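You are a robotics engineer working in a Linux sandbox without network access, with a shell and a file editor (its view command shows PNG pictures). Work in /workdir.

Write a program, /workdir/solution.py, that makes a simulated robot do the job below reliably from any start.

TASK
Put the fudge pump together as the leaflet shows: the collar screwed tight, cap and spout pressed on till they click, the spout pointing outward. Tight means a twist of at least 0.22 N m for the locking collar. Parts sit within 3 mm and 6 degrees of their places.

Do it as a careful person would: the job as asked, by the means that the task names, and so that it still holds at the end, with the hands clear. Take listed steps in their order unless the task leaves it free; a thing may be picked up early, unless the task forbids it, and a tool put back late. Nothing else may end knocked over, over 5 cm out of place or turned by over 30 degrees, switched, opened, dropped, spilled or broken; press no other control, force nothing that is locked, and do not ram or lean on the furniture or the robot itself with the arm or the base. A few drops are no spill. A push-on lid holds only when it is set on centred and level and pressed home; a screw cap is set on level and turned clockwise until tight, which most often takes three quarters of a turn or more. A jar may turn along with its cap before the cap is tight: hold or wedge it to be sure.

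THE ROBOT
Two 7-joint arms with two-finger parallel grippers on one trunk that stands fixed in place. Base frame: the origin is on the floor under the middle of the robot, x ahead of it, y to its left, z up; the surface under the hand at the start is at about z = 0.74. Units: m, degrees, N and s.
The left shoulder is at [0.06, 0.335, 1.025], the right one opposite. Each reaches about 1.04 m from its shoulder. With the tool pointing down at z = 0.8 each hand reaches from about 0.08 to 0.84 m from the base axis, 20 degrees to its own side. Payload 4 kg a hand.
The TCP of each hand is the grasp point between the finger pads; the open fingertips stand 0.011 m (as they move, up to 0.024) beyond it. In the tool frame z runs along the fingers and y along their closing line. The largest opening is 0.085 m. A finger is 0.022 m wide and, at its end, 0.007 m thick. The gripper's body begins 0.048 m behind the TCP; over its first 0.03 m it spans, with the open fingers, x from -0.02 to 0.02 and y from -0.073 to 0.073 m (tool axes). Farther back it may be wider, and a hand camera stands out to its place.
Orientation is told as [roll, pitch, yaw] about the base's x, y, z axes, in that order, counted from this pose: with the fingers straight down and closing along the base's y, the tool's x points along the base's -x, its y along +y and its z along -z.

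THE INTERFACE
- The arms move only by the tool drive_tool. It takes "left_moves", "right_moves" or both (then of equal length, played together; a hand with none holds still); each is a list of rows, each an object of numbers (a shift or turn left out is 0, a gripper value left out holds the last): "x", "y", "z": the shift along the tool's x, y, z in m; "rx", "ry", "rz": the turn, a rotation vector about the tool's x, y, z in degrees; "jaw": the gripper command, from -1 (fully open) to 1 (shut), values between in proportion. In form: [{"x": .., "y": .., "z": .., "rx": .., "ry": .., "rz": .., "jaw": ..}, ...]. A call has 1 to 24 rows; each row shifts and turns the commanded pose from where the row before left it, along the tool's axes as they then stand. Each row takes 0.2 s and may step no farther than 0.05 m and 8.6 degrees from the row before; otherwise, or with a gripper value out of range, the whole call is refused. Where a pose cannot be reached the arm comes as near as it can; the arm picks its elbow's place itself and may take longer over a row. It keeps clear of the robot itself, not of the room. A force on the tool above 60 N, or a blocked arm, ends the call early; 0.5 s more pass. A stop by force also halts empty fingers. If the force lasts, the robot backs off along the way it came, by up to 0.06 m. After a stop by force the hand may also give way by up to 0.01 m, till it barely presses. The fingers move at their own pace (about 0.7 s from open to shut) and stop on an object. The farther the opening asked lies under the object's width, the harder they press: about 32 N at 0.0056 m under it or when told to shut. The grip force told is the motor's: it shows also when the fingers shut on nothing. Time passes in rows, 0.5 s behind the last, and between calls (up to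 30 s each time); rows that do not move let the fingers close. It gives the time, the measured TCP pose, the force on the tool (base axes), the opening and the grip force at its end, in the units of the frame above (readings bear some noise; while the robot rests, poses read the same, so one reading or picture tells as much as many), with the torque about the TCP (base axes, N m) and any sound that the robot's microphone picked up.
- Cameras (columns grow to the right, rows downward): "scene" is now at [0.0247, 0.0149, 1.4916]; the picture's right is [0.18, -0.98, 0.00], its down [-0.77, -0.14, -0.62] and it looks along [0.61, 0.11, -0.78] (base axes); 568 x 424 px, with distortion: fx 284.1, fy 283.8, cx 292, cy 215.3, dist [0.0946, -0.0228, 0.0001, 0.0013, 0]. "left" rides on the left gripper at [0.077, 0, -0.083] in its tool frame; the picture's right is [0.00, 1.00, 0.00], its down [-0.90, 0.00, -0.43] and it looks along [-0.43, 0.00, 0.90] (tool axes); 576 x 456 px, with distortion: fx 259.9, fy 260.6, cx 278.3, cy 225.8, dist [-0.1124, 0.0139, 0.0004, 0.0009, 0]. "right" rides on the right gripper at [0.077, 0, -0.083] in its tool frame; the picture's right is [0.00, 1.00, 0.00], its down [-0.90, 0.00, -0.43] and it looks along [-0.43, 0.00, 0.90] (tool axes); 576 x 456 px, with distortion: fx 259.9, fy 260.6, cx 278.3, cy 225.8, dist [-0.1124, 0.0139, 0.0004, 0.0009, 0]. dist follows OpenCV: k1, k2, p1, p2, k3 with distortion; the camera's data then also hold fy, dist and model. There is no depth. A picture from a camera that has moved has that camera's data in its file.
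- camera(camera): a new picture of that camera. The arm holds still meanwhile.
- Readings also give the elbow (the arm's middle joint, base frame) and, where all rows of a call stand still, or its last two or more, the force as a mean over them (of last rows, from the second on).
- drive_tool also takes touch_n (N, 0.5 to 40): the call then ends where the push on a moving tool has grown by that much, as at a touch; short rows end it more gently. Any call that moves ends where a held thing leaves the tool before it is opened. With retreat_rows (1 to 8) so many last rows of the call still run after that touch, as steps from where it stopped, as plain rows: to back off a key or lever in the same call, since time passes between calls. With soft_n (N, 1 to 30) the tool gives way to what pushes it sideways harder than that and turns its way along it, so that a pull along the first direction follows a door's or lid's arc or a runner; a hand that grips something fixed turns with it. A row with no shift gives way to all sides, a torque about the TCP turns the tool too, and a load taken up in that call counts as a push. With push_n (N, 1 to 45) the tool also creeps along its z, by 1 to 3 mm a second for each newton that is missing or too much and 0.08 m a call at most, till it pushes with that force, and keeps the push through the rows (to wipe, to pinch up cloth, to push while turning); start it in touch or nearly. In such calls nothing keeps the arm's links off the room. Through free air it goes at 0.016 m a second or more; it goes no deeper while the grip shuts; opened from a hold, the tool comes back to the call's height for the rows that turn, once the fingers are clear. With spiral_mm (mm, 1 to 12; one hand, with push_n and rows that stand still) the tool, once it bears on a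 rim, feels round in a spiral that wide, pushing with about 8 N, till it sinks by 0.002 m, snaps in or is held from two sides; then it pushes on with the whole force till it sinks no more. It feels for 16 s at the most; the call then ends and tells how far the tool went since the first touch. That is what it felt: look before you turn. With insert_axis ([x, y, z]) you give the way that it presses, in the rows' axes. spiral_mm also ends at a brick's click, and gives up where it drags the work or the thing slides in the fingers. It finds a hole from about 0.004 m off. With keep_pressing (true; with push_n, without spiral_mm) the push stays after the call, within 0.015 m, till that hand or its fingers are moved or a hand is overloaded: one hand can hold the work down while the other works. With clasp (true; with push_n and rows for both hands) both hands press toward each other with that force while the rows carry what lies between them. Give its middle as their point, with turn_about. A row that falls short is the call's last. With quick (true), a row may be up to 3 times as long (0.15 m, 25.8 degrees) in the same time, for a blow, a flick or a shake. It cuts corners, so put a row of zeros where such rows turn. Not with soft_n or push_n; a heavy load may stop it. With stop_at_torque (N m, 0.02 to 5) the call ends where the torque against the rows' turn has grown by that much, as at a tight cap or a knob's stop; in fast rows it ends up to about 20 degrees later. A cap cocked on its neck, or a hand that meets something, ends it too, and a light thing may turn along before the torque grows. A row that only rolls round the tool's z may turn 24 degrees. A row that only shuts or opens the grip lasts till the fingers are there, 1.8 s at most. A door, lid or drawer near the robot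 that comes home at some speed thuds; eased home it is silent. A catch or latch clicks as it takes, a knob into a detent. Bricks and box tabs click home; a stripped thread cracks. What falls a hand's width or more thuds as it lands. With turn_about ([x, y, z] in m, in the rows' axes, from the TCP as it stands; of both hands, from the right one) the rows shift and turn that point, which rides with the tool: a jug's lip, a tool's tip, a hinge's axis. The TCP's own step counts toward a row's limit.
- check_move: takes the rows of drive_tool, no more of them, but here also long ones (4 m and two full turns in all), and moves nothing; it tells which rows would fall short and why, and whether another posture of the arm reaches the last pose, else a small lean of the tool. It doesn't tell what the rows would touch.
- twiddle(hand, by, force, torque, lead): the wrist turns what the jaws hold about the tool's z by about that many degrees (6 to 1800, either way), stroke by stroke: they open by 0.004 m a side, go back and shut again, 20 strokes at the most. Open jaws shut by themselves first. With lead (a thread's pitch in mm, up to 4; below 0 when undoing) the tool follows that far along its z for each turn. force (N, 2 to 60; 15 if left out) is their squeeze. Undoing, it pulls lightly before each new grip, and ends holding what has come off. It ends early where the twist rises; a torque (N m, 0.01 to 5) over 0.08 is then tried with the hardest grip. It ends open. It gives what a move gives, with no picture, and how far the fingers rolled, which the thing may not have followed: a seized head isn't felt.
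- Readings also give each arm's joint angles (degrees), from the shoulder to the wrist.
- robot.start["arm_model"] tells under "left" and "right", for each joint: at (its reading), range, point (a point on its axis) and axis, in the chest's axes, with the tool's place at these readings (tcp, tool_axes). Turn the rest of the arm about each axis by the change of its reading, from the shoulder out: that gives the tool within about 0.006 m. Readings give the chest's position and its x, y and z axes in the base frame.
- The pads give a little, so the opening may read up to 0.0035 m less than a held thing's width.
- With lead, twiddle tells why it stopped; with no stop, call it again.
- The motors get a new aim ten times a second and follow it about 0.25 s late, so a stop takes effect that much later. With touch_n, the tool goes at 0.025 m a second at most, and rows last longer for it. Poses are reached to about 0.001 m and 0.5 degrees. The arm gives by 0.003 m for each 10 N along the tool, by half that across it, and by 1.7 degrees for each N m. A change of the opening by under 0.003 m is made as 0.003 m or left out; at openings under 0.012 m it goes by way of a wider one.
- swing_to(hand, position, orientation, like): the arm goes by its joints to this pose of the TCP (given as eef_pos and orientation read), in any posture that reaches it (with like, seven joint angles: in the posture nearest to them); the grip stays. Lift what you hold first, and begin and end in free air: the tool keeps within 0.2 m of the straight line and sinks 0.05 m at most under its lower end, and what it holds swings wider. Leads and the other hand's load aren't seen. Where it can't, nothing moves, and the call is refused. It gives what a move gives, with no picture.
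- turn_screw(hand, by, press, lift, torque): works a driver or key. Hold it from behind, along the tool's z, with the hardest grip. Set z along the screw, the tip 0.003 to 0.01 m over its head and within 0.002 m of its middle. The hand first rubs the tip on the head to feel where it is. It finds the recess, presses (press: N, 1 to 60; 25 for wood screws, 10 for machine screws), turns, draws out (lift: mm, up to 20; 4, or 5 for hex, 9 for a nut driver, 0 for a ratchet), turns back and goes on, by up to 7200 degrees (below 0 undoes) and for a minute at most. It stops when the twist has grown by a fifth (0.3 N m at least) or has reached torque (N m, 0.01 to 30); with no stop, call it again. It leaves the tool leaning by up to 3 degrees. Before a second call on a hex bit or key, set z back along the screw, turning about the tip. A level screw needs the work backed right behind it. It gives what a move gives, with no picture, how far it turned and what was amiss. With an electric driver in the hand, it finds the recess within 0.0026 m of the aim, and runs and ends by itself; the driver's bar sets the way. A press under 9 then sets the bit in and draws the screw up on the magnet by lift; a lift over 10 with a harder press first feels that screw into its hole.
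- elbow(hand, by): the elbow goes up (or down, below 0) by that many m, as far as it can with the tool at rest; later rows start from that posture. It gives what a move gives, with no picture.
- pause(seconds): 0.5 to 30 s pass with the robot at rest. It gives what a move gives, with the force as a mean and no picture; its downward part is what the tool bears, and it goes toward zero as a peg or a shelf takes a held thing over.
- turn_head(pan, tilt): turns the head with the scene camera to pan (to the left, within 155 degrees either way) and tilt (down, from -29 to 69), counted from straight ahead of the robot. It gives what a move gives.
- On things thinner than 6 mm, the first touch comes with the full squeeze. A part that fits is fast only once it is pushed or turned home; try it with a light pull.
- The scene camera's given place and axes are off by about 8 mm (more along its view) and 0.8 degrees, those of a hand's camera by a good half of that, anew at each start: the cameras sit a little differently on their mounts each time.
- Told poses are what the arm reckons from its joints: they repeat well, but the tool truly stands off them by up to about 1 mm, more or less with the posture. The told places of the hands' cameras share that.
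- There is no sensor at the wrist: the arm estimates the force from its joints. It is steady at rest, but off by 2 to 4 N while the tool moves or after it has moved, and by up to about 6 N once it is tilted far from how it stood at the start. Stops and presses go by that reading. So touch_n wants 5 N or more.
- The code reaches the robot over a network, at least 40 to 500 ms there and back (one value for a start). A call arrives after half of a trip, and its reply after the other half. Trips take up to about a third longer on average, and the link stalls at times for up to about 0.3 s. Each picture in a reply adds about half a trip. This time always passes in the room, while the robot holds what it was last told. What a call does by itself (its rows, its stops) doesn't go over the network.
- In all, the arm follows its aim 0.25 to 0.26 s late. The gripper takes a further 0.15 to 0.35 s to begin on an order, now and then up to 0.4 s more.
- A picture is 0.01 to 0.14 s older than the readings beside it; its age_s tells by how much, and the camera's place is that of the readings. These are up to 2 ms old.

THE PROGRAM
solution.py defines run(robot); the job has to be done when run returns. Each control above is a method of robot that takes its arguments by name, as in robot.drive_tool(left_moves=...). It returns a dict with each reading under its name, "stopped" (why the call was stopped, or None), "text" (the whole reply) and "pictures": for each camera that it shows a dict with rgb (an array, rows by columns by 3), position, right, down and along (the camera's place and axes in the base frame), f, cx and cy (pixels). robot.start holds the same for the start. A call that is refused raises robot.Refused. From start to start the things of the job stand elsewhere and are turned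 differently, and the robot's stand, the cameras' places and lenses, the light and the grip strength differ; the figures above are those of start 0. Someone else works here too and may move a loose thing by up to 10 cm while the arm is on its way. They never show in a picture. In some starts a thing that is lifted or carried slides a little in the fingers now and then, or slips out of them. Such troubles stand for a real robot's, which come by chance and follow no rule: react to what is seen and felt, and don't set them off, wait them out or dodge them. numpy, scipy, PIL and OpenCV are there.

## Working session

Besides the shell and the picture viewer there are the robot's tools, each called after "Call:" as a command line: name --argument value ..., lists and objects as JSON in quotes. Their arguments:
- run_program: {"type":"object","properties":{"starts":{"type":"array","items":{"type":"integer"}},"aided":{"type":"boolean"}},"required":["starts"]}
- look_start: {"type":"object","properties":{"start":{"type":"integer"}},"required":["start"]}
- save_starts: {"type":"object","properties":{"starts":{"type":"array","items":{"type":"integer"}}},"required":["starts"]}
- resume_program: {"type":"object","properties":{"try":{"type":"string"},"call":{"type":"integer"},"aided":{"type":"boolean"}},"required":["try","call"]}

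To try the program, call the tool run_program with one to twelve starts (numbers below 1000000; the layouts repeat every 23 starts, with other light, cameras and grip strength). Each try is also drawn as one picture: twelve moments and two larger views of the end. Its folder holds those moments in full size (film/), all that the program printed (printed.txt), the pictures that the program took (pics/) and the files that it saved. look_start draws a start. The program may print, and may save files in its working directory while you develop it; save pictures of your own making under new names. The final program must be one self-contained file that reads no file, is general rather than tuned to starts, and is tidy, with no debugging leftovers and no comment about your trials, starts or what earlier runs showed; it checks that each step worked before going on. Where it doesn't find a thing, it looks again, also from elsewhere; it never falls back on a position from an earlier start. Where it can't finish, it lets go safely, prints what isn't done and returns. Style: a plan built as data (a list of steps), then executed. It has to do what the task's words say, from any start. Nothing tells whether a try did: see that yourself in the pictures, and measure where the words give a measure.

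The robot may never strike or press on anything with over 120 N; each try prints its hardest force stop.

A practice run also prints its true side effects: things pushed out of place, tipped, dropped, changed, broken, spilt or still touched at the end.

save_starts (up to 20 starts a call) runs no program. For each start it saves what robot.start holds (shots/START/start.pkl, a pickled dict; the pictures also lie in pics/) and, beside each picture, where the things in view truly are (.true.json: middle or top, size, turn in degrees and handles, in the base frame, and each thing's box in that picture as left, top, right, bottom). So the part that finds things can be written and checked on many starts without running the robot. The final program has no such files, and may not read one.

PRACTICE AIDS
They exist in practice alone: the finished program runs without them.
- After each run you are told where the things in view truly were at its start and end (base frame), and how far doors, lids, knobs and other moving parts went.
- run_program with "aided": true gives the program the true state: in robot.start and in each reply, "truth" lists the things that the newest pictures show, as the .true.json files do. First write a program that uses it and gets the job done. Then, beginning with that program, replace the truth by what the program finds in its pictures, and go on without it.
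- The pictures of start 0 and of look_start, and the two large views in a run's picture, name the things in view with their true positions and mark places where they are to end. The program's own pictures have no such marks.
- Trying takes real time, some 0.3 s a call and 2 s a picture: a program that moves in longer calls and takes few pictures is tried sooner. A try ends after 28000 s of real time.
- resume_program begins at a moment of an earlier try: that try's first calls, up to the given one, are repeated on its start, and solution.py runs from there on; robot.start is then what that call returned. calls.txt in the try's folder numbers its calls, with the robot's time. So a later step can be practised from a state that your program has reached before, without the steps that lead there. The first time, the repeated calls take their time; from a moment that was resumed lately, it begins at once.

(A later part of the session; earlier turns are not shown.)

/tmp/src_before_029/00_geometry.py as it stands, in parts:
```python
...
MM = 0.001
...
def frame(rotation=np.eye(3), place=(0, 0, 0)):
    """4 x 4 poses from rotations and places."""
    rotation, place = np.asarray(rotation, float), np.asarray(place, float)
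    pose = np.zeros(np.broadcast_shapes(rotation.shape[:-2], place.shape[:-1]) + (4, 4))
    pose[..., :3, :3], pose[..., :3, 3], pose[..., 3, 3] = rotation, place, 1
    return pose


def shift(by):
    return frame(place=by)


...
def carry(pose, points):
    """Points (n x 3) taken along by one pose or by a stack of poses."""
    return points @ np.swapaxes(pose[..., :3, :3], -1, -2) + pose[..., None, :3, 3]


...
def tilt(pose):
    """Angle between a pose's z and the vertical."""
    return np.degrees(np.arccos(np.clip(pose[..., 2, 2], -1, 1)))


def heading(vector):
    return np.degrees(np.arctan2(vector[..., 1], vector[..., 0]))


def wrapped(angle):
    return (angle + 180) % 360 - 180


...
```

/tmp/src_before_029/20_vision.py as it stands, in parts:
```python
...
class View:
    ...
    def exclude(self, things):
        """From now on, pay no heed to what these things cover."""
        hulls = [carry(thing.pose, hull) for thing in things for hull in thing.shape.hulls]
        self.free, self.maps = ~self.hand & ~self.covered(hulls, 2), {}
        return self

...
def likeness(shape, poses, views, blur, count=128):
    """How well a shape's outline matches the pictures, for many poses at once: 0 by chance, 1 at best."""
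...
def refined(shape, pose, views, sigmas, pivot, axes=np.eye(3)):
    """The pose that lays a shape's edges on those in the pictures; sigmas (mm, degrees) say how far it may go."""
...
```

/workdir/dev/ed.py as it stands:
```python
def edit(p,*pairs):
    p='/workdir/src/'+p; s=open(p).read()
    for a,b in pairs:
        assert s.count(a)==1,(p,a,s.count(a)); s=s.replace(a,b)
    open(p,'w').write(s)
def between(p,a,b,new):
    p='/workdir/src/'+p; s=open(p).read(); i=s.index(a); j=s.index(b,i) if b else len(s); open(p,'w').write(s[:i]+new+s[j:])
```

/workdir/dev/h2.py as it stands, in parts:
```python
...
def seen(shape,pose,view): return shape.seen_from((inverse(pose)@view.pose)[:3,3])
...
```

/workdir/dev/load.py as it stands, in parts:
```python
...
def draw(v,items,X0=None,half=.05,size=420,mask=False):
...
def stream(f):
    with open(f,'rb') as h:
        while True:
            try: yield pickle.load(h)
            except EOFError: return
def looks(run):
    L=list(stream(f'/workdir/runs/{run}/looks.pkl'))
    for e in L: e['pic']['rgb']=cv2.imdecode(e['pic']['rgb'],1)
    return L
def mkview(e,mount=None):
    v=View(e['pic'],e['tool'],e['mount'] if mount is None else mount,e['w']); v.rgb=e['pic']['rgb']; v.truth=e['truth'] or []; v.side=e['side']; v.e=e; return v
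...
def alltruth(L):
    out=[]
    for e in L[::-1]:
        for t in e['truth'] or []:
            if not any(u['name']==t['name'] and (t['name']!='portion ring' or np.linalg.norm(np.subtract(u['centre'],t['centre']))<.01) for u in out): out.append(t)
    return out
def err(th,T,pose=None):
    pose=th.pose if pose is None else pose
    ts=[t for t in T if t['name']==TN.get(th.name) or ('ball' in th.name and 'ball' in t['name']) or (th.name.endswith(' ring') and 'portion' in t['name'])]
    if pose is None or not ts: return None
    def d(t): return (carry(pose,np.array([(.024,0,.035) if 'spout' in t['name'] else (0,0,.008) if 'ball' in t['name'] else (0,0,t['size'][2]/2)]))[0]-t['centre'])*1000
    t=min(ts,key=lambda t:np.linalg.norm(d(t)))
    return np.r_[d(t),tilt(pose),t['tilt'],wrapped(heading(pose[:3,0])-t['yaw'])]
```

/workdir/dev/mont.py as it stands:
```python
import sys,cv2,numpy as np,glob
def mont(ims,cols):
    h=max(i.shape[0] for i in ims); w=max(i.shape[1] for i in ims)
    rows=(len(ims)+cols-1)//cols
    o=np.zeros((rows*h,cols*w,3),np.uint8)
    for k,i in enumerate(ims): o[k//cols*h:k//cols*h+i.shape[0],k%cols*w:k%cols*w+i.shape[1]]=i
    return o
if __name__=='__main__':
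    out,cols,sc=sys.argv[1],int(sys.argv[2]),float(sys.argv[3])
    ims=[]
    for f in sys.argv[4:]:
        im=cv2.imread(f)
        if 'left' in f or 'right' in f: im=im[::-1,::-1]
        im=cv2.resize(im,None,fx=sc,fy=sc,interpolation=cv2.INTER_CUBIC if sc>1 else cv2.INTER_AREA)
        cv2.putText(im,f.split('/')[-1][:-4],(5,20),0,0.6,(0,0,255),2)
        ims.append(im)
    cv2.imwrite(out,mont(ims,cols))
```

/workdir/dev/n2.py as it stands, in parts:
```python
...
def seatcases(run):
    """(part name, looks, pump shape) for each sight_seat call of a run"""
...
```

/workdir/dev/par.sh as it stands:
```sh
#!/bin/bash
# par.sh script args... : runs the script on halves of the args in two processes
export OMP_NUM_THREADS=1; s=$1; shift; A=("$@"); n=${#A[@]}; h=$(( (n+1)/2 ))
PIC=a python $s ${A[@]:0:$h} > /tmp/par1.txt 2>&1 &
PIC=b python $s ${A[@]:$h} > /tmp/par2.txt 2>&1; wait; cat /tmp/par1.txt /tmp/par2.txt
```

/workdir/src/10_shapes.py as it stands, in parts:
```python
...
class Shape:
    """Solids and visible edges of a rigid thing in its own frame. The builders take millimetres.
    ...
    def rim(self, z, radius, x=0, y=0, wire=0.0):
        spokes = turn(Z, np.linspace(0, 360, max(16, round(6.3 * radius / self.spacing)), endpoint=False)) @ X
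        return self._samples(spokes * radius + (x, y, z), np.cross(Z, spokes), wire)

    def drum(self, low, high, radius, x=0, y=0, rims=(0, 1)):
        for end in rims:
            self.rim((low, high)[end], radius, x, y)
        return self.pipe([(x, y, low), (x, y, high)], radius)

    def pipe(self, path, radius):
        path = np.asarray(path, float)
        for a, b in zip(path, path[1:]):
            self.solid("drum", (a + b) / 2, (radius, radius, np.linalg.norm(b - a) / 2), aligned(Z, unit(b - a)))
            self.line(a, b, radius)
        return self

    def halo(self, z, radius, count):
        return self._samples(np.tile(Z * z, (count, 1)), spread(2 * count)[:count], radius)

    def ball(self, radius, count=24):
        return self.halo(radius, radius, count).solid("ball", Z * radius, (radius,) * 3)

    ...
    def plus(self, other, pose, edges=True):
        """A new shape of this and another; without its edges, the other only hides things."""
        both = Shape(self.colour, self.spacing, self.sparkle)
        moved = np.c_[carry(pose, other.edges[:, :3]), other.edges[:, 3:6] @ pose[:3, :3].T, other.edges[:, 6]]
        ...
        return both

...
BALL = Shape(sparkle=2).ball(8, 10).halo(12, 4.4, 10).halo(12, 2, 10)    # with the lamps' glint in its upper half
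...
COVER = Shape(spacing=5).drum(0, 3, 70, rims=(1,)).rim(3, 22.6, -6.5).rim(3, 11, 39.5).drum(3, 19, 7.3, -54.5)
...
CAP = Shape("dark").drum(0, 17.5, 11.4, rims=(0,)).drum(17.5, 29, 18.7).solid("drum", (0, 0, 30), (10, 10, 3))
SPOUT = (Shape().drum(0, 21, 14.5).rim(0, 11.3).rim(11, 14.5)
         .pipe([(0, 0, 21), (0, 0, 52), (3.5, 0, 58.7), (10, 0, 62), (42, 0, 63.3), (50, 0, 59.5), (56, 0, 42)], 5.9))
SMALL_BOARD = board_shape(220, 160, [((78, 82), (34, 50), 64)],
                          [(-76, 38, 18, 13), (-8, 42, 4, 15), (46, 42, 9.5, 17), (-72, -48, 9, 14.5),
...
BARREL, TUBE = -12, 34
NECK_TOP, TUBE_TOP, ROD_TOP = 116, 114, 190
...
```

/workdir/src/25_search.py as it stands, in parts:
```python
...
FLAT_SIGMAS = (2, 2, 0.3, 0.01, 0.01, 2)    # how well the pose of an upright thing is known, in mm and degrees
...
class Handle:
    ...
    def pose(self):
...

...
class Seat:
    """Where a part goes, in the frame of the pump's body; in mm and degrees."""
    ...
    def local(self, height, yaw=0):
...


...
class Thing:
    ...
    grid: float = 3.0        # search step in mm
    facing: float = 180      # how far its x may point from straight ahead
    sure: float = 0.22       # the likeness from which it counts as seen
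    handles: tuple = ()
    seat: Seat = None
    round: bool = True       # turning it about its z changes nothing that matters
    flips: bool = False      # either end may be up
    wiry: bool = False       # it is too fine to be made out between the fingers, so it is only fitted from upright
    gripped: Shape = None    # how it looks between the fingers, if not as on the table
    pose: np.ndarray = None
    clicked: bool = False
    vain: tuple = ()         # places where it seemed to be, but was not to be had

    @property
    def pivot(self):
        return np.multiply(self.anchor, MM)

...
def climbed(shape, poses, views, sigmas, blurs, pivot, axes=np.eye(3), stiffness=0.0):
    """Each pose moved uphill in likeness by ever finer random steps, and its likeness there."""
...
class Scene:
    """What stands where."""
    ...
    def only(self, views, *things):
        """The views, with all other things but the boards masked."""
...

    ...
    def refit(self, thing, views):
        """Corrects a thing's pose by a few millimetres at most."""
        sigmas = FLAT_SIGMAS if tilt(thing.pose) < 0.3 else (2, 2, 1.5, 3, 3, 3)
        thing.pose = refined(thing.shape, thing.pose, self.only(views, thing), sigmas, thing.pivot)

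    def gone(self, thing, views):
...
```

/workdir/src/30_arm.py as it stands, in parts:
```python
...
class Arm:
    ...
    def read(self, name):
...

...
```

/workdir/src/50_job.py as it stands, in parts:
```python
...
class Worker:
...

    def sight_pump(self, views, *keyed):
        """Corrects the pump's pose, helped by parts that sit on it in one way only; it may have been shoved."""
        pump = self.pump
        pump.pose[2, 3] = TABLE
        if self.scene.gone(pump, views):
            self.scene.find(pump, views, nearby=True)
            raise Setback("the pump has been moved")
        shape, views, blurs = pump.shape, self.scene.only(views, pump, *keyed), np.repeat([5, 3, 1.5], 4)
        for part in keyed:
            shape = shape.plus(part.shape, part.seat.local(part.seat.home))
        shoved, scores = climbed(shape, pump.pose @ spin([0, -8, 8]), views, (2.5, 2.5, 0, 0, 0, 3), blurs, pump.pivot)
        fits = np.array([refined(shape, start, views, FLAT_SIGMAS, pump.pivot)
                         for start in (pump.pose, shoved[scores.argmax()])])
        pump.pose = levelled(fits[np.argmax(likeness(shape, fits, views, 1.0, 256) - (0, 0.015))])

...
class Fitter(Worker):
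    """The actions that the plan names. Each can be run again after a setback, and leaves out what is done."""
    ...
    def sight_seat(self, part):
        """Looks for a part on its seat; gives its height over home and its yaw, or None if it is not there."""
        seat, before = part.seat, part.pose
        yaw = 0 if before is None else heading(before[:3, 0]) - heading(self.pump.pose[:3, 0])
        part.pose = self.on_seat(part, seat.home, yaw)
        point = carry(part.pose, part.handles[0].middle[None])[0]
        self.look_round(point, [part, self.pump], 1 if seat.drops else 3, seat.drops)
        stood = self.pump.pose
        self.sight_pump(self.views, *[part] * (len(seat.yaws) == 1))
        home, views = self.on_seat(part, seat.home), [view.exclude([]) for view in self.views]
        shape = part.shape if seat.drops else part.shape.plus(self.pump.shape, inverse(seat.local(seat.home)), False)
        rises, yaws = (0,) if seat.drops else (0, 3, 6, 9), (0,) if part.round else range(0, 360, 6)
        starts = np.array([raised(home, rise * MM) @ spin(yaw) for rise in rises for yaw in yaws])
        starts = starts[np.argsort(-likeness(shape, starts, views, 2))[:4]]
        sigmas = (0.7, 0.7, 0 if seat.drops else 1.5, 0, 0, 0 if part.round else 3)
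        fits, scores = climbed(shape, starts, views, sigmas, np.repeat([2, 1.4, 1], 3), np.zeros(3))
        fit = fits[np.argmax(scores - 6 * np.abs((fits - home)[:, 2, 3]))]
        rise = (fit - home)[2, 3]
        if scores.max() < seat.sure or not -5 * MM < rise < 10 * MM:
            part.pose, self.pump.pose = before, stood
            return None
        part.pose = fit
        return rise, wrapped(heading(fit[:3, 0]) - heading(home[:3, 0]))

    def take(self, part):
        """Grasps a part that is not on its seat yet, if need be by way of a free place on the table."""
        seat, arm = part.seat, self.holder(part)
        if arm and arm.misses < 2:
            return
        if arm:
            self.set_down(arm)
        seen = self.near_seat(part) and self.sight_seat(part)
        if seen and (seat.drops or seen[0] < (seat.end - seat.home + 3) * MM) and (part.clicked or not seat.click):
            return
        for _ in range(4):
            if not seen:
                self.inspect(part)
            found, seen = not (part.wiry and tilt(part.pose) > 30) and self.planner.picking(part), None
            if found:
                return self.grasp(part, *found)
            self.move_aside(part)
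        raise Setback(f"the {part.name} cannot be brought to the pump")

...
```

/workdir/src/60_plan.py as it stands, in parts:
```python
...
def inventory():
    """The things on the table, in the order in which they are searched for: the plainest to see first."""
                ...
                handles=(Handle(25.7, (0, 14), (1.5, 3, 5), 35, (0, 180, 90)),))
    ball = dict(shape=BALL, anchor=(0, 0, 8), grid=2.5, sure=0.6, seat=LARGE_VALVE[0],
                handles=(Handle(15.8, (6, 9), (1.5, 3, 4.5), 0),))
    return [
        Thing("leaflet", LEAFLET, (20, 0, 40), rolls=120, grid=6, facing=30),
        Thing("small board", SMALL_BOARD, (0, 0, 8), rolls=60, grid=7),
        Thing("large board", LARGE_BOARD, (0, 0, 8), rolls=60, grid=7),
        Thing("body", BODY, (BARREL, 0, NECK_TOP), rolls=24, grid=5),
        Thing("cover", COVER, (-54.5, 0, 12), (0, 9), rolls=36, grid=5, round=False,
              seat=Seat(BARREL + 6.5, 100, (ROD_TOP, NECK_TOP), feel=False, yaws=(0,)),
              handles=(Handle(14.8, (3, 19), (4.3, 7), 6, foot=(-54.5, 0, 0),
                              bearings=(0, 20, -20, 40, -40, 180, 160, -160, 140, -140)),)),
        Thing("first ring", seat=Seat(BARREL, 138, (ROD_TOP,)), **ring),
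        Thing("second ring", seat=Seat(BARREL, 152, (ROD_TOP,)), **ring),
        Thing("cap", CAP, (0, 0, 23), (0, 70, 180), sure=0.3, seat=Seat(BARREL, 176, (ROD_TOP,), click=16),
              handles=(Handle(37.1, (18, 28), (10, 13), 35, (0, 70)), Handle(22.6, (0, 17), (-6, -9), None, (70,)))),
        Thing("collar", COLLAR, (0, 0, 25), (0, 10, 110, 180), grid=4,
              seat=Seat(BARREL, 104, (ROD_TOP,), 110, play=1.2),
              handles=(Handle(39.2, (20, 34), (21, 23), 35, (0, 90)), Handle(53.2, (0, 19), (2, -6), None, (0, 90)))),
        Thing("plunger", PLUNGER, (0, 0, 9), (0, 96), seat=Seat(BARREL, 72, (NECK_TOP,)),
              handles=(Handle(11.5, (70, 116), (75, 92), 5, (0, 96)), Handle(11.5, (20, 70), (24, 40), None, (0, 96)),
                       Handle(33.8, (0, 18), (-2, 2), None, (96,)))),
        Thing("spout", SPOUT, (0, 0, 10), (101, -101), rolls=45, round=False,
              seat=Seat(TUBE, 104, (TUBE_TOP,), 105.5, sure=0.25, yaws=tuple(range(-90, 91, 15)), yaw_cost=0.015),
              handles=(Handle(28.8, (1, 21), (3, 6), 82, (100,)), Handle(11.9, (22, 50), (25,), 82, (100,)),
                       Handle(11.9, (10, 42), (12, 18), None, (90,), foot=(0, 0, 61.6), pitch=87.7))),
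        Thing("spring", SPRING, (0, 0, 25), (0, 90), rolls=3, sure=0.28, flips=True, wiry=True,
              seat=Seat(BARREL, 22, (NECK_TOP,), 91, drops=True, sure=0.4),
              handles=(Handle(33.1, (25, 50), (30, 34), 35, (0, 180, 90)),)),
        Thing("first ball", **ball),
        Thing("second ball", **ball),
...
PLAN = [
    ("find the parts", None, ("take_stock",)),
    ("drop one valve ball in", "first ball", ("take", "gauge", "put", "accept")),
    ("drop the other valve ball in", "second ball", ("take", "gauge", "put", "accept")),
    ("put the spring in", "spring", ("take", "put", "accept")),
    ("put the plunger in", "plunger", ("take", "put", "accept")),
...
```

```bash
cd /workdir && for r in 024_start51 028_start1049 021_start35 028_start1030; do echo $r; grep -E "refit (first|second) (ball|ring)|SETBACK|refit spout" runs/$r/trace.txt | sed -E 's/ +/ /g' | cut -c1-90 | tail -n +5; done
```

```text
024_start51
 refit second ball err [1.2 1.8 0.8] tilt 0.0/0 
 refit first ball err [ 0.6 1. -1.2] tilt 0.0/0 
 refit first ball err [ 0.2 0.9 -1.1] tilt 0.0/0 
 refit second ball err [7.7 6.1 0.8] tilt 0.0/0 
 refit second ball err [7.6 6.1 0.7] tilt 0.0/0 
 SETBACK the plunger is not seen in its place
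 SETBACK swing_to was refused: it found no way there; nothing moved
 SETBACK swing_to was refused: it found no way there; nothing moved
 SETBACK swing_to was refused: it found no way there; nothing moved
 refit first ring err [ 1.2 0.4 -0.1] tilt 0.0/0 
 refit first ring err [ 0.9 0.4 -0.3] tilt 0.0/0 
 refit second ring err [ 0.9 -0.1 -0. ] tilt 0.0/0 
 SETBACK something has been moved
 refit second ring err [ 1.2 0.4 -0.1] tilt 0.0/0 
 refit second ring err [ 0.9 0.6 -0.2] tilt 0.0/0 
 refit second ring err [ 0.8 0.6 -0.3] tilt 0.0/0 
 refit spout err [2.1 2.1 1.2] tilt 97.8/101 yaw -1.5 
 refit spout err [1.9 2.2 0.7] tilt 97.9/101 yaw -1.8 
028_start1049
 refit second ball err [-1.6 -0.2 0.8] tilt 0.0/0 
 refit first ball err [-4.9 -1.3 -1.2] tilt 0.0/0 
 refit first ball err [-5.1 -1.5 -1.2] tilt 0.0/0 
 refit second ball err [-1.8 -2. 0.7] tilt 0.0/0 
 refit second ball err [-2. -2.7 0.7] tilt 0.0/0 
 SETBACK the plunger is not seen in its place
 SETBACK the fingers did not shut on the collar as they should
 refit first ring err [-2. 3.1 -0.1] tilt 0.0/0 
 refit first ring err [-2.1 2.9 -0.2] tilt 0.0/0 
 SETBACK the arm was stopped on its way
 refit first ring err [-1.5 2.6 0. ] tilt 0.0/180 
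 refit first ring err [-2.1 2.4 -0.1] tilt 0.0/180 
 refit first ring err [-1.9 2. -0.1] tilt 0.0/180 
 refit second ring err [-3. 0.8 -0. ] tilt 0.0/0 
 refit second ring err [-3. 0.7 -0.1] tilt 0.0/0 
 refit spout err [-1.7 2.5 -0.3] tilt 99.0/101 yaw 0.2 
 refit spout err [-1.9 2.6 -0.9] tilt 99.2/101 yaw 0.0 
021_start35
 refit second ball err [2. 2.7 0.8] tilt 0.0/0 
 refit first ball err [-2.1 4. -1.2] tilt 0.0/0 
 refit first ball err [-2.5 4.2 -1.2] tilt 0.0/0 
 refit second ball err [2.9 2.5 0.8] tilt 0.0/0 
 refit second ball err [3.1 2.2 0.8] tilt 0.0/0 
 SETBACK the spring stopped 14.8 mm short of its seat
 SETBACK the spring stopped 24.4 mm short of its seat
 SETBACK swing_to was refused: it found no way there; nothing moved
 SETBACK swing_to was refused: it found no way there; nothing moved
 refit first ring err [ 0.7 -0.3 -0.1] tilt 0.0/0 
 refit first ring err [ 0.7 -0.4 -0.2] tilt 0.0/0 
 refit second ring err [ 0. -0.3 -0.1] tilt 0.0/0 
 refit second ring err [ 0.1 -0.3 -0.2] tilt 0.0/0 
 refit spout err [ 2.2 -0.3 -1.1] tilt 100.2/103 yaw 3.8 
 refit spout err [ 1.2 -0. -0.1] tilt 101.0/103 yaw 2.7 
028_start1030
 refit second ball err [-2. 1.1 0.7] tilt 0.0/0 
 refit first ball err [-3.1 -0.3 -1.2] tilt 0.0/0 
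 refit first ball err [-2.9 -0.9 -1.2] tilt 0.0/0 
 refit second ball err [-2.7 1.6 0.8] tilt 0.0/0 
 refit second ball err [-2.6 1.7 0.9] tilt 0.0/0 
 SETBACK the collar has slipped out of the fingers
 SETBACK the arm was stopped on its way
 refit first ring err [-0.6 0.3 -0.1] tilt 0.0/0 
 refit first ring err [-0.5 0.1 -0.2] tilt 0.0/0 
 refit second ring err [-0.4 0.3 -0.1] tilt 0.0/0 
 refit second ring err [-0.3 0.1 -0.2] tilt 0.0/0 
 refit spout err [ 0.4 0.5 -3.5] tilt 101.9/101 yaw -0.3 
 refit spout err [-0.1 -0.2 -3.2] tilt 102.6/101 yaw 0.1 
 SETBACK the arm was stopped on its way
 refit spout err [ 1.3 1.5 -0.6] tilt 104.9/101 yaw -0.8 
 refit spout err [ 0.9 1.3 -0.7] tilt 100.3/101 yaw 0.8 
 refit spout err [ 1.1 1.4 -0.3] tilt 99.8/101 yaw 1.1 
```

```bash
cd /workdir && cat > /tmp/t2.py <<'EOF'
exec(open('/workdir/dev/load.py').read())
rows=[]
for run,step,name in(('024_start51','drop the other','second ball'),('028_start1049','drop one','first ball'),('021_start35','drop one','first ball')):
    L=[e for e in looks(run) if e['step'].startswith(step)]
    es=L[:4]; pose=L[3]['poses'][name]; c=carry(pose,np.array([[0,0,.008]]))[0]
    ims=[]
    for e in es:
        v=mkview(e); ts=[t for t in e['truth'] if 'ball' in t['name']]; t=min(ts,key=lambda t:np.linalg.norm(t['centre']-c))
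        print(run,e['n'],t['name'],np.array(t['centre'])*1000,c*1000,t['tilt'])
        r=t['size'][0]*500; sh=Shape().ball(r,40)
        im=draw(v,[(sh,shift(np.array(t['centre'])-r*MM*Z))],c,.03,300)
        ims.append(im)
    rows.append(np.hstack(ims))
cv2.imwrite('/workdir/pics/q.png',np.vstack(rows))
EOF
python /tmp/t2.py
```

```text
024_start51 123 small valve ball [ 678. -269.  747.] [ 685.67 -262.93  747.77] 0
024_start51 127 small valve ball [ 678. -269.  747.] [ 685.67 -262.93  747.77] 0
024_start51 131 small valve ball [ 678. -269.  747.] [ 685.67 -262.93  747.77] 0
024_start51 138 small valve ball [ 678. -269.  747.] [ 685.67 -262.93  747.77] 0
028_start1049 61 large valve ball [493.  11. 749.] [488.1    9.7  747.82] 0
028_start1049 65 large valve ball [493.  11. 749.] [488.1    9.7  747.82] 0
028_start1049 69 large valve ball [493.  11. 749.] [488.1    9.7  747.82] 0
028_start1049 80 large valve ball [493.  11. 749.] [488.1    9.7  747.82] 0
021_start35 58 large valve ball [495.   3. 749.] [492.86   6.97 747.81] 0
021_start35 62 large valve ball [495.   3. 749.] [492.86   6.97 747.81] 0
021_start35 66 large valve ball [495.   3. 749.] [492.86   6.97 747.81] 0
021_start35 77 large valve ball [495.   3. 749.] [492.86   6.97 747.81] 0
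```

View /workdir/pics/q.png

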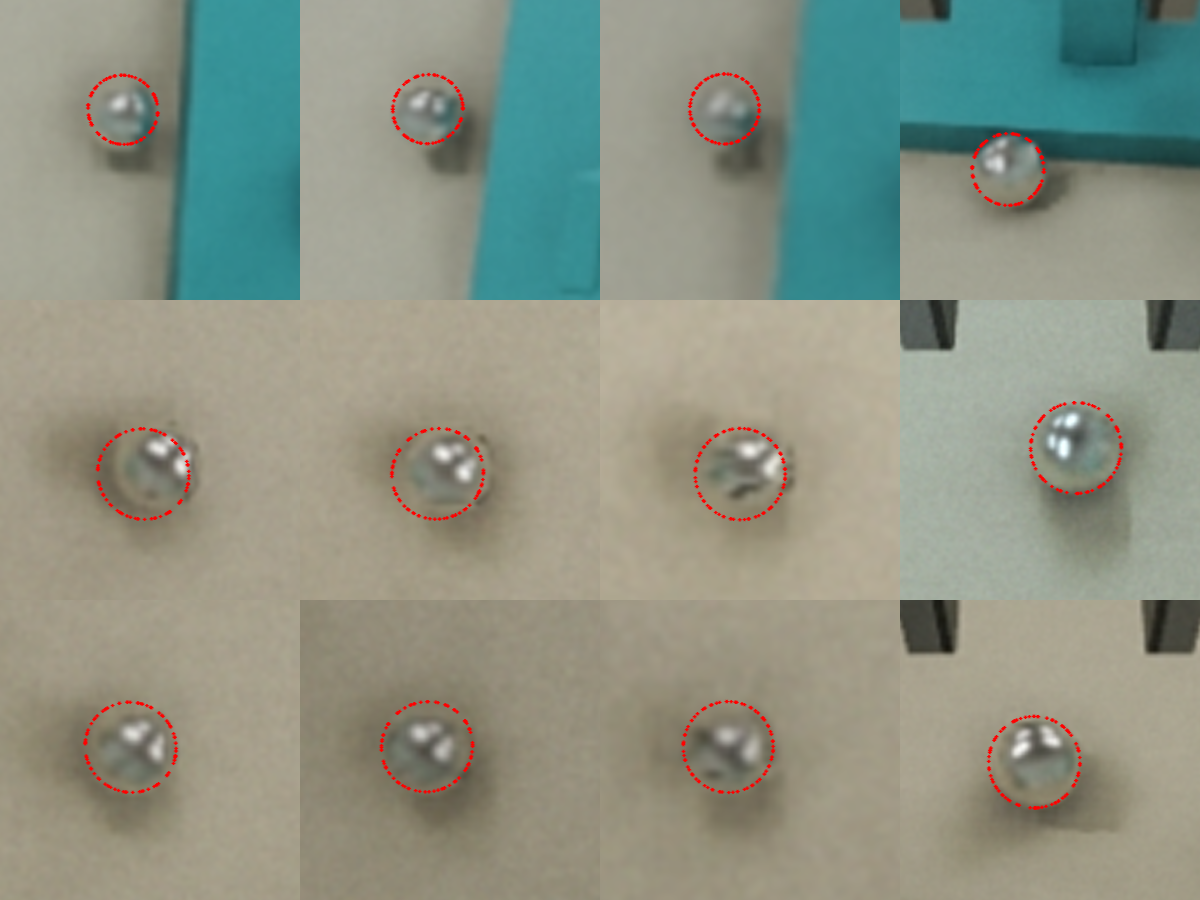

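```bash
cd /workdir && cat > dev/b1.py <<'EOF'
exec(open('/workdir/dev/load.py').read())
import os
out=[]
for run in sys.argv[1:]:
    L=looks(run)
    for step in PLAN[1:3]:
        es=[e for e in L if e['step']==step[0]][:4]
        if len(es)<4 or any(e['load'] for e in es) or es[3]['w']>.04: continue
        p=es[3]['poses'][step[1]]; c=carry(p,np.array([[0,0,.008]]))[0]
        ts=[[t for t in e['truth'] if 'ball' in t['name'] and np.linalg.norm(t['centre']-c)<.015] for e in es]
        if not all(ts): continue
        out.append((run,step[1],es,ts[3][0]))
pickle.dump(out,open('/tmp/balls.pkl','wb')); print(len(out))
EOF
python dev/b1.py $(ls runs | grep -E '^0(21|23|24|28)_') && cat > dev/b2.py <<'EOF'
exec(open('/workdir/dev/load.py').read())
C=pickle.load(open('/tmp/balls.pkl','rb'))
ims=[]
for run,name,es,t in C:
    v=mkview(es[3]); ims.append(draw(v,[],np.array(t['centre']),.02,150))
ims+=[ims[0]*0]*(-len(ims)%9)
cv2.imwrite('/workdir/pics/q.png',np.vstack([np.hstack(ims[i:i+9]) for i in range(0,len(ims),9)]))
EOF
python dev/b2.py
```

```text
Traceback (most recent call last):
  File "/workdir/dev/b1.py", line 5, in <module>
    L=looks(run)
  File "<string>", line 68, in looks
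  File "<string>", line 63, in stream
FileNotFoundError: [Errno 2] No such file or directory: '/workdir/runs/023_start35/looks.pkl'
python3.13: can't open file '/workdir/dev/b2.py': [Errno 2] No such file or directory
```

```bash
cd /workdir && python dev/b1.py $(ls runs | grep -E '^0(21|24|28)_') ; cat > dev/b2.py <<'EOF'
exec(open('/workdir/dev/load.py').read())
C=pickle.load(open('/tmp/balls.pkl','rb'))
ims=[]
for run,name,es,t in C:
    v=mkview(es[3]); ims.append(draw(v,[],np.array(t['centre']),.02,130))
ims+=[ims[0]*0]*(-len(ims)%10)
cv2.imwrite('/workdir/pics/q.png',np.vstack([np.hstack(ims[i:i+10]) for i in range(0,len(ims),10)]))
EOF
python dev/b2.py
```

```text
49
```

View /workdir/pics/q.png

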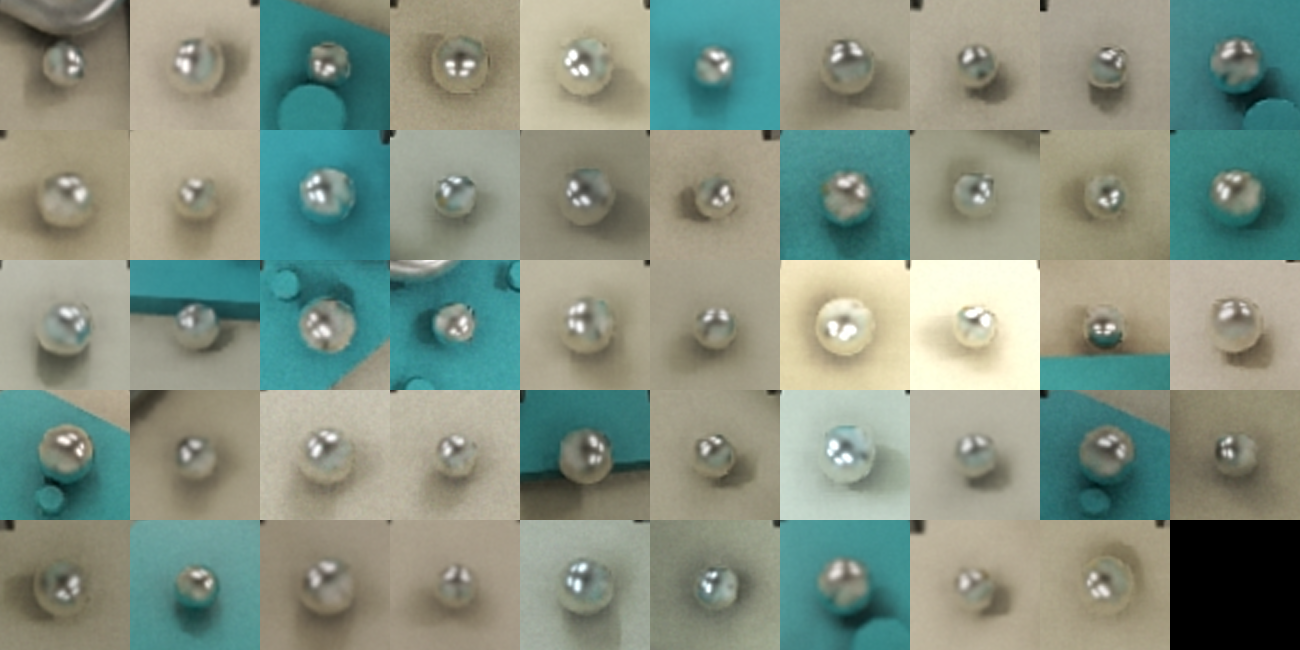

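```bash
cd /workdir && cat > dev/b3.py <<'EOF'
exec(open('/workdir/dev/load.py').read())
C=pickle.load(open('/tmp/balls.pkl','rb'))
R={}
piv=np.array([0,0,.008])
for run,name,es,t in C:
    V=[mkview(e).exclude([]) for e in es]; p=es[3]['poses'][name]; tc=np.array(t['centre'])
    def rec(k,q,r=8): R.setdefault(k,[]).append(np.linalg.norm((carry(q,np.array([[0,0,r*MM]]))[0]-tc)[:2])*1000)
    rec('old',p); rec('refit',refined(BALL,p,V,FLAT_SIGMAS,piv))
    for k,vs in(('last',V[3:]),('all',V),('last2x',V+V[3:]*2)):
        f,s=climbed(BALL,p[None],vs,(4,4,0,0,0,0),np.repeat([3,1.4,1],3),piv); rec(k,f[0])
    g=np.array(list(product(np.arange(-12,12.1,.75),repeat=2)))*MM; G=shift(np.c_[g,0*g[:,0]])@p
    for sp in(0.3,0.6,1.0):
      for k,vs in(('last',V[3:]),('last2x',V+V[3:]*2)):
        best=[]
        for r in(7,9):
            sh=Shape().ball(r,24); gl=Shape(sparkle=1).halo(r*1.4,r*.45,10).halo(r*1.4,r*.2,10)
            g0=Shape().halo(r*1.4,r*.45,10).halo(r*1.4,r*.2,10)
            s=likeness(sh,G,vs,.8,48)+sp*(likeness(gl,G,vs,1.5,40)-likeness(g0,G,vs,1.5,40)); best.append((s.max(),r,G[s.argmax()]))
        b=max(best,key=lambda b:b[0]); rec(f'2r {k} {sp}',b[2],b[1])
for k,v in R.items(): v=np.sort(v); print(f'{k:16s} med {np.median(v):.1f} p90 {v[int(.9*len(v))]:.1f} top',v[-4:].round(1))
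EOF
time python dev/b3.py
```

```text
old              med 1.9 p90 3.8 top [3.9 4.5 5.1 9.8]
refit            med 2.1 p90 4.0 top [4.1 4.9 5.3 9.8]
last             med 2.4 p90 3.6 top [4.  4.2 5.2 5.6]
all              med 1.8 p90 3.5 top [3.5 4.  4.  4.2]
last2x           med 1.8 p90 3.3 top [3.3 3.9 4.  4.3]
2r last 0.3      med 1.1 p90 4.3 top [4.4 4.5 4.6 8.1]
2r last2x 0.3    med 1.1 p90 3.8 top [3.8 4.3 4.6 4.6]
2r last 0.6      med 1.0 p90 3.1 top [3.3 3.7 4.3 4.5]
2r last2x 0.6    med 0.9 p90 3.3 top [3.5 3.7 3.8 4.6]
2r last 1.0      med 1.0 p90 3.1 top [3.5 3.6 4.1 4.5]
2r last2x 1.0    med 1.1 p90 3.3 top [3.5 3.7 3.8 4.6]
real	1m0.519s
user	1m24.183s
sys	0m0.212s
```

```bash
cd /workdir && cat > dev/q3.py <<'EOF'
exec(open('/workdir/dev/load.py').read())
# pose at the grasp from the three inspection views and the last look
import os
out=[]
for run in sys.argv[1:]:
    L=looks(run)
    for i in range(3,len(L)):
        es=L[i-3:i+1]; name=next((p[1] for p in PLAN if p[0]==es[3]['step']),None)
        if not name or any(e['load'] for e in es) or es[3]['w']>.07 or any(e['w']<.08 for e in es[:3]) or es[0]['step']!=es[3]['step']: continue
        S=Scene(inventory()); th=S.named[name]
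        for t in S.things: t.pose=es[-1]['poses'].get(t.name)
        if th.pose is None or th.pose[2,3]>.82: continue
        V=[mkview(e) for e in es]; T=alltruth(es); e0=err(th,T)
        if e0 is None or np.linalg.norm(e0[:3])>15 and not th.flips: continue
        p=th.pose; M=S.only(V,th); flat=tilt(p)<.3
        sig=FLAT_SIGMAS if flat else (2,2,1.5,3,3,3)
        res=[err(th,T,refined(th.shape,p,M,sig,th.pivot))]
        for k in(1.5,2.5):
            f,s=climbed(th.shape,p[None],M,np.multiply(sig,k)*((1,1,0,0,0,1) if flat else 1),np.repeat([3,1.4,1],3),th.pivot)
            res+=[err(th,T,f[0]),err(th,T,refined(th.shape,f[0],M,sig,th.pivot))]
        out.append((run,name,np.array(res)))
pickle.dump(out,open(f'/tmp/q3_{os.environ.get("PIC","a")}.pkl','wb')); print(len(out))
EOF
cat > /tmp/q3s.py <<'EOF'
import pickle,numpy as np
np.set_printoptions(precision=1,suppress=True,linewidth=200)
O=pickle.load(open('/tmp/q3_a.pkl','rb'))+pickle.load(open('/tmp/q3_b.pkl','rb'))
for n in('ball','spring','plunger','cover','collar',' ring','cap','spout'):
    R=np.array([r for _,m,r in O if n in m]); d=np.linalg.norm(R[:,:,:3],axis=2); f=(lambda a:np.minimum(a,180-a)) if n in('spring',' ring') else (lambda a:a); t=np.abs(f(R[:,:,3])-f(R[:,:,4]))*(n!='ball')
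    print(f'{n:8s}',len(R),'mean',d.mean(0).round(2),'max',d.max(0),'tilt mean',t.mean(0),'max',t.max(0))
EOF
time dev/par.sh dev/q3.py $(ls runs | grep -E '^0(21|24|28)_') && python /tmp/q3s.py
```

```text
125
125
ball     51 mean [2.6 2.3 2.4 2.3 2.4] max [9.8 5.2 5.3 5.2 5.3] tilt mean [0. 0. 0. 0. 0.] max [0. 0. 0. 0. 0.]
spring   30 mean [4.5 4.4 4.5 4.3 4.5] max [87.9 88.1 88.  88.1 87.9] tilt mean [0.8 1.2 1.2 1.3 1.4] max [11.7 11.6 12.4 13.1 13.7]
plunger  32 mean [0.8 0.9 0.9 0.8 0.9] max [3.6 7.4 6.  4.4 4. ] tilt mean [0.1 0.3 0.2 0.3 0.2] max [1.3 5.5 3.8 2.6 1.6]
cover    23 mean [1.1 1.1 1.1 1.  1.1] max [2.5 2.4 2.5 2.4 2.5] tilt mean [0.3 0.5 0.3 0.5 0.2] max [0.7 1.6 0.7 1.8 0.6]
collar   25 mean [1.1 1.1 1.1 1.1 1.1] max [7.2 7.  7.2 7.  7.2] tilt mean [1.1 1.5 1.2 1.6 1.2] max [15. 15. 15. 15. 15.]
 ring    44 mean [1.1 1.1 1.1 1.1 1.1] max [5.5 5.4 5.5 5.4 5.5] tilt mean [1.2 1.4 1.3 1.4 1.3] max [27. 27. 27. 27. 27.]
cap      21 mean [1.  0.9 1.  0.9 1. ] max [2.9 1.8 2.9 1.7 2.9] tilt mean [0.8 0.7 0.6 0.6 0.6] max [9.6 7.5 6.9 7.6 7.4]
spout    24 mean [1.9 2.  2.2 2.  2. ] max [5.7 4.3 5.6 4.3 4.8] tilt mean [2.2 1.8 1.8 2.1 2. ] max [5.7 5.6 5.6 5.8 6. ]
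real	1m13.199s
user	2m6.195s
sys	0m0.879s
```

```bash
cd /workdir && cat > /tmp/e3.py <<'EOF'
exec(open('/workdir/dev/ed.py').read())
edit('25_search.py',
('''        """Corrects a thing's pose by a few millimetres at most."""
        sigmas = FLAT_SIGMAS if tilt(thing.pose) < 0.3 else (2, 2, 1.5, 3, 3, 3)
        thing.pose = refined(thing.shape, thing.pose, self.only(views, thing), sigmas, thing.pivot)
''','''        """Corrects a thing's pose by a few millimetres."""
        views, blurs = self.only(views, thing), np.repeat([3, 1.4, 1], 3)
        sigmas = np.array(FLAT_SIGMAS if tilt(thing.pose) < 0.3 else (2, 2, 1.5, 3, 3, 3))
        rough = climbed(thing.shape, thing.pose[None], views, 2 * sigmas, blurs, thing.pivot)[0][0]
        thing.pose = refined(thing.shape, rough, views, sigmas, thing.pivot)
'''))
EOF
python /tmp/e3.py; cat > dev/n3.py <<'EOF'
exec(open('/workdir/dev/n2.py').read().split("if __name__")[0])
# sight_seat on canned views
import copy
_cl=climbed
def climbed(*a,**k):
    r=_cl(*a,**k); globals()['SC']=r[1].max(); return r
for run in sys.argv[1:]:
    out=[]
    for name,es,shape,line in seatcases(run):
        F=Fitter.__new__(Fitter); F.scene=S=Scene(inventory()); F.pump=S.pump; S.pump.shape=shape
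        S.things=[t for t in S.things if t.name in es[-1]['poses']]
        for t in S.things: t.pose=copy.copy(es[-1]['poses'][t.name])
        V=[mkview(e) for e in es]; T=alltruth(es); part=S.named[name]
        F.look_round=lambda *a: setattr(F,'views',V)
        try: r=F.sight_seat(part)
        except Setback as e: out.append(f'{name} {e}'); continue
        e=err(S.pump,T)
        bad=r is None or abs(r[0])>.002 or SC<.36 or (e is not None and (np.abs(e[:2]).max()>2 or abs(e[5])>3))
        if bad: out.append(f"{name} {SC:.2f} {r and np.round([r[0]*1000,r[1]],1)} pump {e is not None and e[[0,1,5]].round(1)} was[{line[11+len(name):50]}]")
    print(run,'\n    '.join(out),flush=True)
EOF
time dev/par.sh dev/n3.py $(ls runs | grep -E '^0(24|28)_')
```

```text
024_start48 
024_start49 collar 0.45 [-0.9  0. ] pump [-2.2 -0.7  0.3] was[ score 0.45 dz -1.0 yaw 0.0 err []
    second ring 0.54 [-1.1  0. ] pump [-2.1 -0.7  0.1] was[ score 0.54 dz -1.2 yaw 0.0 ]
    cap 0.46 [-0.4  0. ] pump [-2.3 -0.6  0.1] was[ score 0.54 dz -0.9 yaw 0.0 err [-1.]
024_start51 
024_start52 
024_start54 second ring 0.49 [-2.6  0. ] pump [-1.4  0.4  0.8] was[ score 0.49 dz -2.8 yaw 0.0 ]
024_start55 
024_start57 
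024_start59 
028_start1004 
028_start1009 
028_start1011 
028_start1025 
028_start1030 spout 0.35 [ -0.2 -88.5] pump [-1.1  1.3 -0.6] was[ score 0.35 dz -0.2 yaw -88.6 err ]
028_start1031 collar 0.35 [-0.5  0. ] pump [ 0.9 -0.3 -0.2] was[ score 0.35 dz -0.5 yaw 0.0 err []
    spout 0.29 [  1.2 107.4] pump [ 0.6  0.8 -0.1] was[ score 0.29 dz 1.2 yaw 107.4 err []
    spout 0.49 [ 1.4 84.4] pump [1.2 0.8 3.3] was[ score 0.49 dz 1.4 yaw 84.4 err [-]
    spout 0.46 [ 0.8 21.7] pump [1.1 1.2 4.3] was[ score 0.46 dz 0.8 yaw 21.7 err [-]
028_start1049 plunger 0.64 [3.3 0. ] pump [ 0.5 -0.  -0.1] was[ score 0.64 dz 7.5 yaw 0.0 err []
028_start1051 collar 0.49 [3. 0.] pump [-0.6 -0.2  0.1] was[ score 0.49 dz 3.0 yaw 0.0 err [-]
    collar 0.48 [3.2 0. ] pump [-0.7 -0.3 -0. ] was[ score 0.48 dz 3.2 yaw 0.0 err [-]
    spout 0.35 [  0.6 -24.1] pump [ 0.  -0.4 -0.7] was[ score 0.35 dz 0.6 yaw -24.1 err []
028_start1052 
real	0m58.297s
user	1m32.183s
sys	0m0.458s
```

```bash
cd /workdir && ls runs/028_start1031 && cat > /tmp/t3.py <<'EOF'
exec(open('/workdir/dev/load.py').read())
for run in sys.argv[1:]:
    L=list(stream(f'/workdir/runs/{run}/looks.pkl'))
    if 'spout' not in L[-1]['step']: continue
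    T={t['name']:t for t in alltruth(L[-3:])}
    T={**{t['name']:t for t in alltruth(L)},**T}
    ys=[T[n]['yaw'] for n in('pump body','pump cover','pump spout')]
    errs=[(e['step'][:14],round(float(wrapped(heading(e['poses']['body'][:3,0])-t['yaw'])),1)) for e in L[13:] for t in e['truth'] if t['name']=='pump body']
    last={}
    for s,x in errs: last[s]=x
    print(run,ys,list(last.values()),[x for s,x in errs if 'the spo' in s][-8:])
EOF
python /tmp/t3.py $(ls runs | grep -E '^0(21|24|28)_')
```

```text
calls.txt
film
film.png
looks.pkl
pics
printed.txt
solution.py
states.pkl
trace.txt
021_start23 [-93.0, -93.0, -93.0] [0.1, 0.1, -0.0, -0.6, -0.4, 0.1, -0.2, -0.1, 0.0, 0.2] [-0.0, -0.0, -0.0, -0.0, -0.0, 0.2, 0.2, 0.2]
021_start27 [-93.0, -94.0, -94.0] [-0.1, 0.0, 0.0, -0.3, 0.2, 0.4, -0.8, -0.6, -1.1, -0.7] [-0.7, -0.3, -0.3, -0.3, -0.3, -0.7, -0.7, -0.7]
021_start30 [-91.0, -92.0, -92.0] [-0.1, 0.2, -0.1, -0.0, -0.5, -2.3, -1.1, -0.3, -1.0, -0.7] [-0.8, 0.1, 0.1, 0.1, 0.1, -0.7, -0.7, -0.7]
021_start35 [-98.0, -98.0, -99.0] [-0.2, -0.1, 0.9, 0.1, 0.4, 0.4, -0.3, -0.2, -0.3, -0.3] [0.2, -0.0, -0.0, -0.0, -0.0, -0.3, -0.3, -0.3]
021_start44 [-91.0, -91.0, -91.0] [-0.0, -0.3, -0.1, -0.8, -0.0, -0.4, -0.2, -0.3, -0.7, -0.1] [-0.1, -0.3, -0.3, -0.3, -0.3, -0.1, -0.1, -0.1]
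024_start48 [-91.0, -91.0, -91.0] [-0.1, 0.4, -3.0, -0.6, -0.1, -1.7, -0.5, -0.2, -1.0, 0.4] [-1.0, -1.0, 0.1, 0.1, 0.1, 0.4, 0.4, 0.4]
024_start49 [-99.0, -98.0, -98.0] [0.3, 0.3, 0.2, 0.0, 0.2, 1.5, 0.1, -0.1, 0.2, 0.7] [0.1, 1.2, 1.2, 1.2, 1.2, 0.7, 0.7, 0.7]
024_start51 [-91.0, -91.0, -92.0] [-0.1, -0.3, -0.1, 0.1, 0.1, -1.7, -0.1, -0.3, -0.4, -0.2] [-0.2, -0.0, -0.0, -0.0, -0.0, -0.2, -0.2, -0.2]
024_start52 [-101.0, -101.0, -100.0] [0.0, 0.0, 0.0, -0.2, -0.0, 0.5, 0.1, -0.3, -0.1, 0.6] [0.1, -0.3, -0.3, -0.3, -0.3, 0.6, 0.6, 0.6]
024_start54 [-91.0, -91.0, -91.0] [-0.1, 0.4, -4.9, -4.1, -0.1, -1.3, -0.2, 1.0, -0.0, 0.2] [0.8, 0.8, 0.4, 0.4, 0.4, 0.2, 0.2, 0.2]
024_start55 [-94.0, -94.0, -94.0] [-0.1, 0.3, -0.1, -0.6, -0.4, -0.5, -0.7, -0.6, -0.6, -0.2] [0.6, 0.6, -0.4, -0.4, -0.4, -0.2, -0.2, -0.2]
024_start57 [-91.0, -90.0, -90.0] [0.2, -0.0, -0.4, 0.1, 0.0, -0.2, 0.2, 0.3, 0.7, 1.1] [-0.1, -0.1, 0.5, 0.5, 0.5, 1.1, 1.1, 1.1]
024_start59 [-91.0, -92.0, -92.0] [0.1, 0.3, 0.1, -0.0, -0.4, -2.6, -0.4, -0.5, 0.1, -0.4] [0.4, 0.4, -0.7, -0.7, -0.7, -0.4, -0.4, -0.4]
028_start1004 [-85.0, -85.0, -85.0] [-0.0, -0.2, 0.2, 0.0, 0.3, 0.7, -0.4, -0.1, -0.7, 0.1] [-0.4, -0.4, 0.1, 0.1, 0.1, 0.1, 0.1, 0.1]
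028_start1011 [-93.0, -93.0, -93.0] [-0.2, -0.3, 0.0, 0.1, -0.2, 0.1, -3.4, -0.2, -0.5, -0.2, 0.0] [3.0, 3.0, 0.1, 0.1, 0.1, 0.0, 0.0, 0.0]
028_start1025 [-90.0, -91.0, -90.0] [0.1, -0.3, -0.2, -0.2, -0.1, 0.7, -0.5, -0.8, -0.9, -0.3] [0.3, 0.3, -0.5, -0.5, -0.5, -0.3, -0.3, -0.3]
028_start1030 [-85.0, -85.0, -84.0] [-0.1, 0.7, 0.1, 0.4, 0.1, 6.0, -0.3, -0.3, -0.4, 0.1] [1.1, 1.1, -0.6, -0.6, -0.6, 0.1, 0.1, 0.1]
028_start1031 [-87.0, -88.0, -84.0] [-0.2, -0.3, -0.2, -0.1, -0.5, -0.7, -0.4, -0.6, -0.8, 3.3] [0.3, 0.3, 3.3, 3.3, 3.3, 3.3, 3.3, 3.3]
028_start1049 [-91.0, -91.0, -90.0] [0.2, 0.0, -0.1, 0.4, 0.1, 0.4, 0.1, -0.6, -1.0, 0.5] [-0.6, -0.6, 0.3, 0.3, 0.3, 0.5, 0.5, 0.5]
028_start1051 [-81.0, -81.0, -82.0] [-0.2, 0.0, -0.8, -0.6, -0.3, 0.1, -0.8, 0.2, -0.5, -0.7] [11.0, 11.0, -0.0, -0.0, -0.0, -0.7, -0.7, -0.7]
```

```bash
cd /workdir && cat > /tmp/e4.py <<'EOF'
exec(open('/workdir/dev/ed.py').read())
edit('10_shapes.py',
('''SPOUT = (Shape().drum(0, 21, 14.5).rim(0, 11.3).rim(11, 14.5)
         .pipe([(0, 0, 21), (0, 0, 52), (3.5, 0, 58.7), (10, 0, 62), (42, 0, 63.3), (50, 0, 59.5), (56, 0, 42)], 5.9))
''','''RISER = Shape().drum(0, 21, 14.5).rim(0, 11.3).rim(11, 14.5).pipe([(0, 0, 21), (0, 0, 52)], 5.9)
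SPOUT = (Shape().plus(RISER, frame())
         .pipe([(0, 0, 52), (3.5, 0, 58.7), (10, 0, 62), (42, 0, 63.3), (50, 0, 59.5), (56, 0, 42)], 5.9))
'''))
edit('25_search.py',
('''    gripped: Shape = None ''','''    key: Shape = None        # the piece of it that shows how the pump is turned, once it is on its seat
    gripped: Shape = None '''))
edit('50_job.py',
('''    def sight_pump(self, views, *keyed):
        """Corrects the pump's pose, helped by parts that sit on it in one way only; it may have been shoved."""
''','''    def sight_pump(self, views, part=None):
        """Corrects the pump's pose, by a seated part's key too; it may have been shoved a little."""
'''),
('''        shape, views, blurs = pump.shape, self.scene.only(views, pump, *keyed), np.repeat([5, 3, 1.5], 4)
        for part in keyed:
            shape = shape.plus(part.shape, part.seat.local(part.seat.home))
''','''        shape = pump.shape.plus(part.key, part.seat.local(part.seat.home)) if part else pump.shape
        views, blurs = self.scene.only(views, pump, part), np.repeat([5, 3, 1.5], 4)
'''),
('self.sight_pump(self.views, *[part] * (len(seat.yaws) == 1))','self.sight_pump(self.views, part if part.key else None)'),
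('''        if seen and (seat.drops or seen[0] < (seat.end - seat.home + 3) * MM) and (part.clicked or not seat.click):
            return
''','''        highest = (seat.end - seat.home + max(seat.play, 3)) * MM
        if seen and seen[0] < highest and (part.clicked or not seat.click):
            return
'''))
edit('60_plan.py',('rolls=36, grid=5, round=False,','rolls=36, grid=5, round=False, key=COVER,'),
('rolls=45, round=False,','rolls=45, round=False, key=RISER,'),('Seat(BARREL, 72, (NECK_TOP,))','Seat(BARREL, 72, (NECK_TOP,), play=6)'))
EOF
python /tmp/e4.py; sed -i 's/T=alltruth(es); part=S.named\[name\]/T=alltruth(es); part=S.named[name]; T=T+[dict(t,name="pump body",centre=[0,0,0]) for t in T if t["name"]=="pump cover"]/; s/(np.abs(e\[:2\]).max()>2 or abs(e\[5\])>3)/abs(e[5])>1.6/; s/ or SC<.36//' dev/n3.py; time dev/par.sh dev/n3.py $(ls runs | grep -E '^0(24|28)_')
```

```text
024_start48 
024_start49 
024_start51 
024_start52 
024_start54 second ring 0.49 [-2.6  0. ] pump [-1.4  0.4  0.8] was[ score 0.49 dz -2.8 yaw 0.0 ]
024_start55 
024_start57 
024_start59 
028_start1004 
028_start1009 
028_start1011 
028_start1025 
028_start1030 
028_start1031 
028_start1049 plunger 0.64 [3.3 0. ] pump [ 0.5 -0.  -0.1] was[ score 0.64 dz 7.5 yaw 0.0 err []
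028_start1051 collar 0.49 [3. 0.] pump [-0.6 -0.2  0.1] was[ score 0.49 dz 3.0 yaw 0.0 err [-]
    collar 0.48 [3.2 0. ] pump [-0.7 -0.3 -0. ] was[ score 0.48 dz 3.2 yaw 0.0 err [-]
028_start1052 
real	0m55.635s
user	1m35.506s
sys	0m0.409s
```

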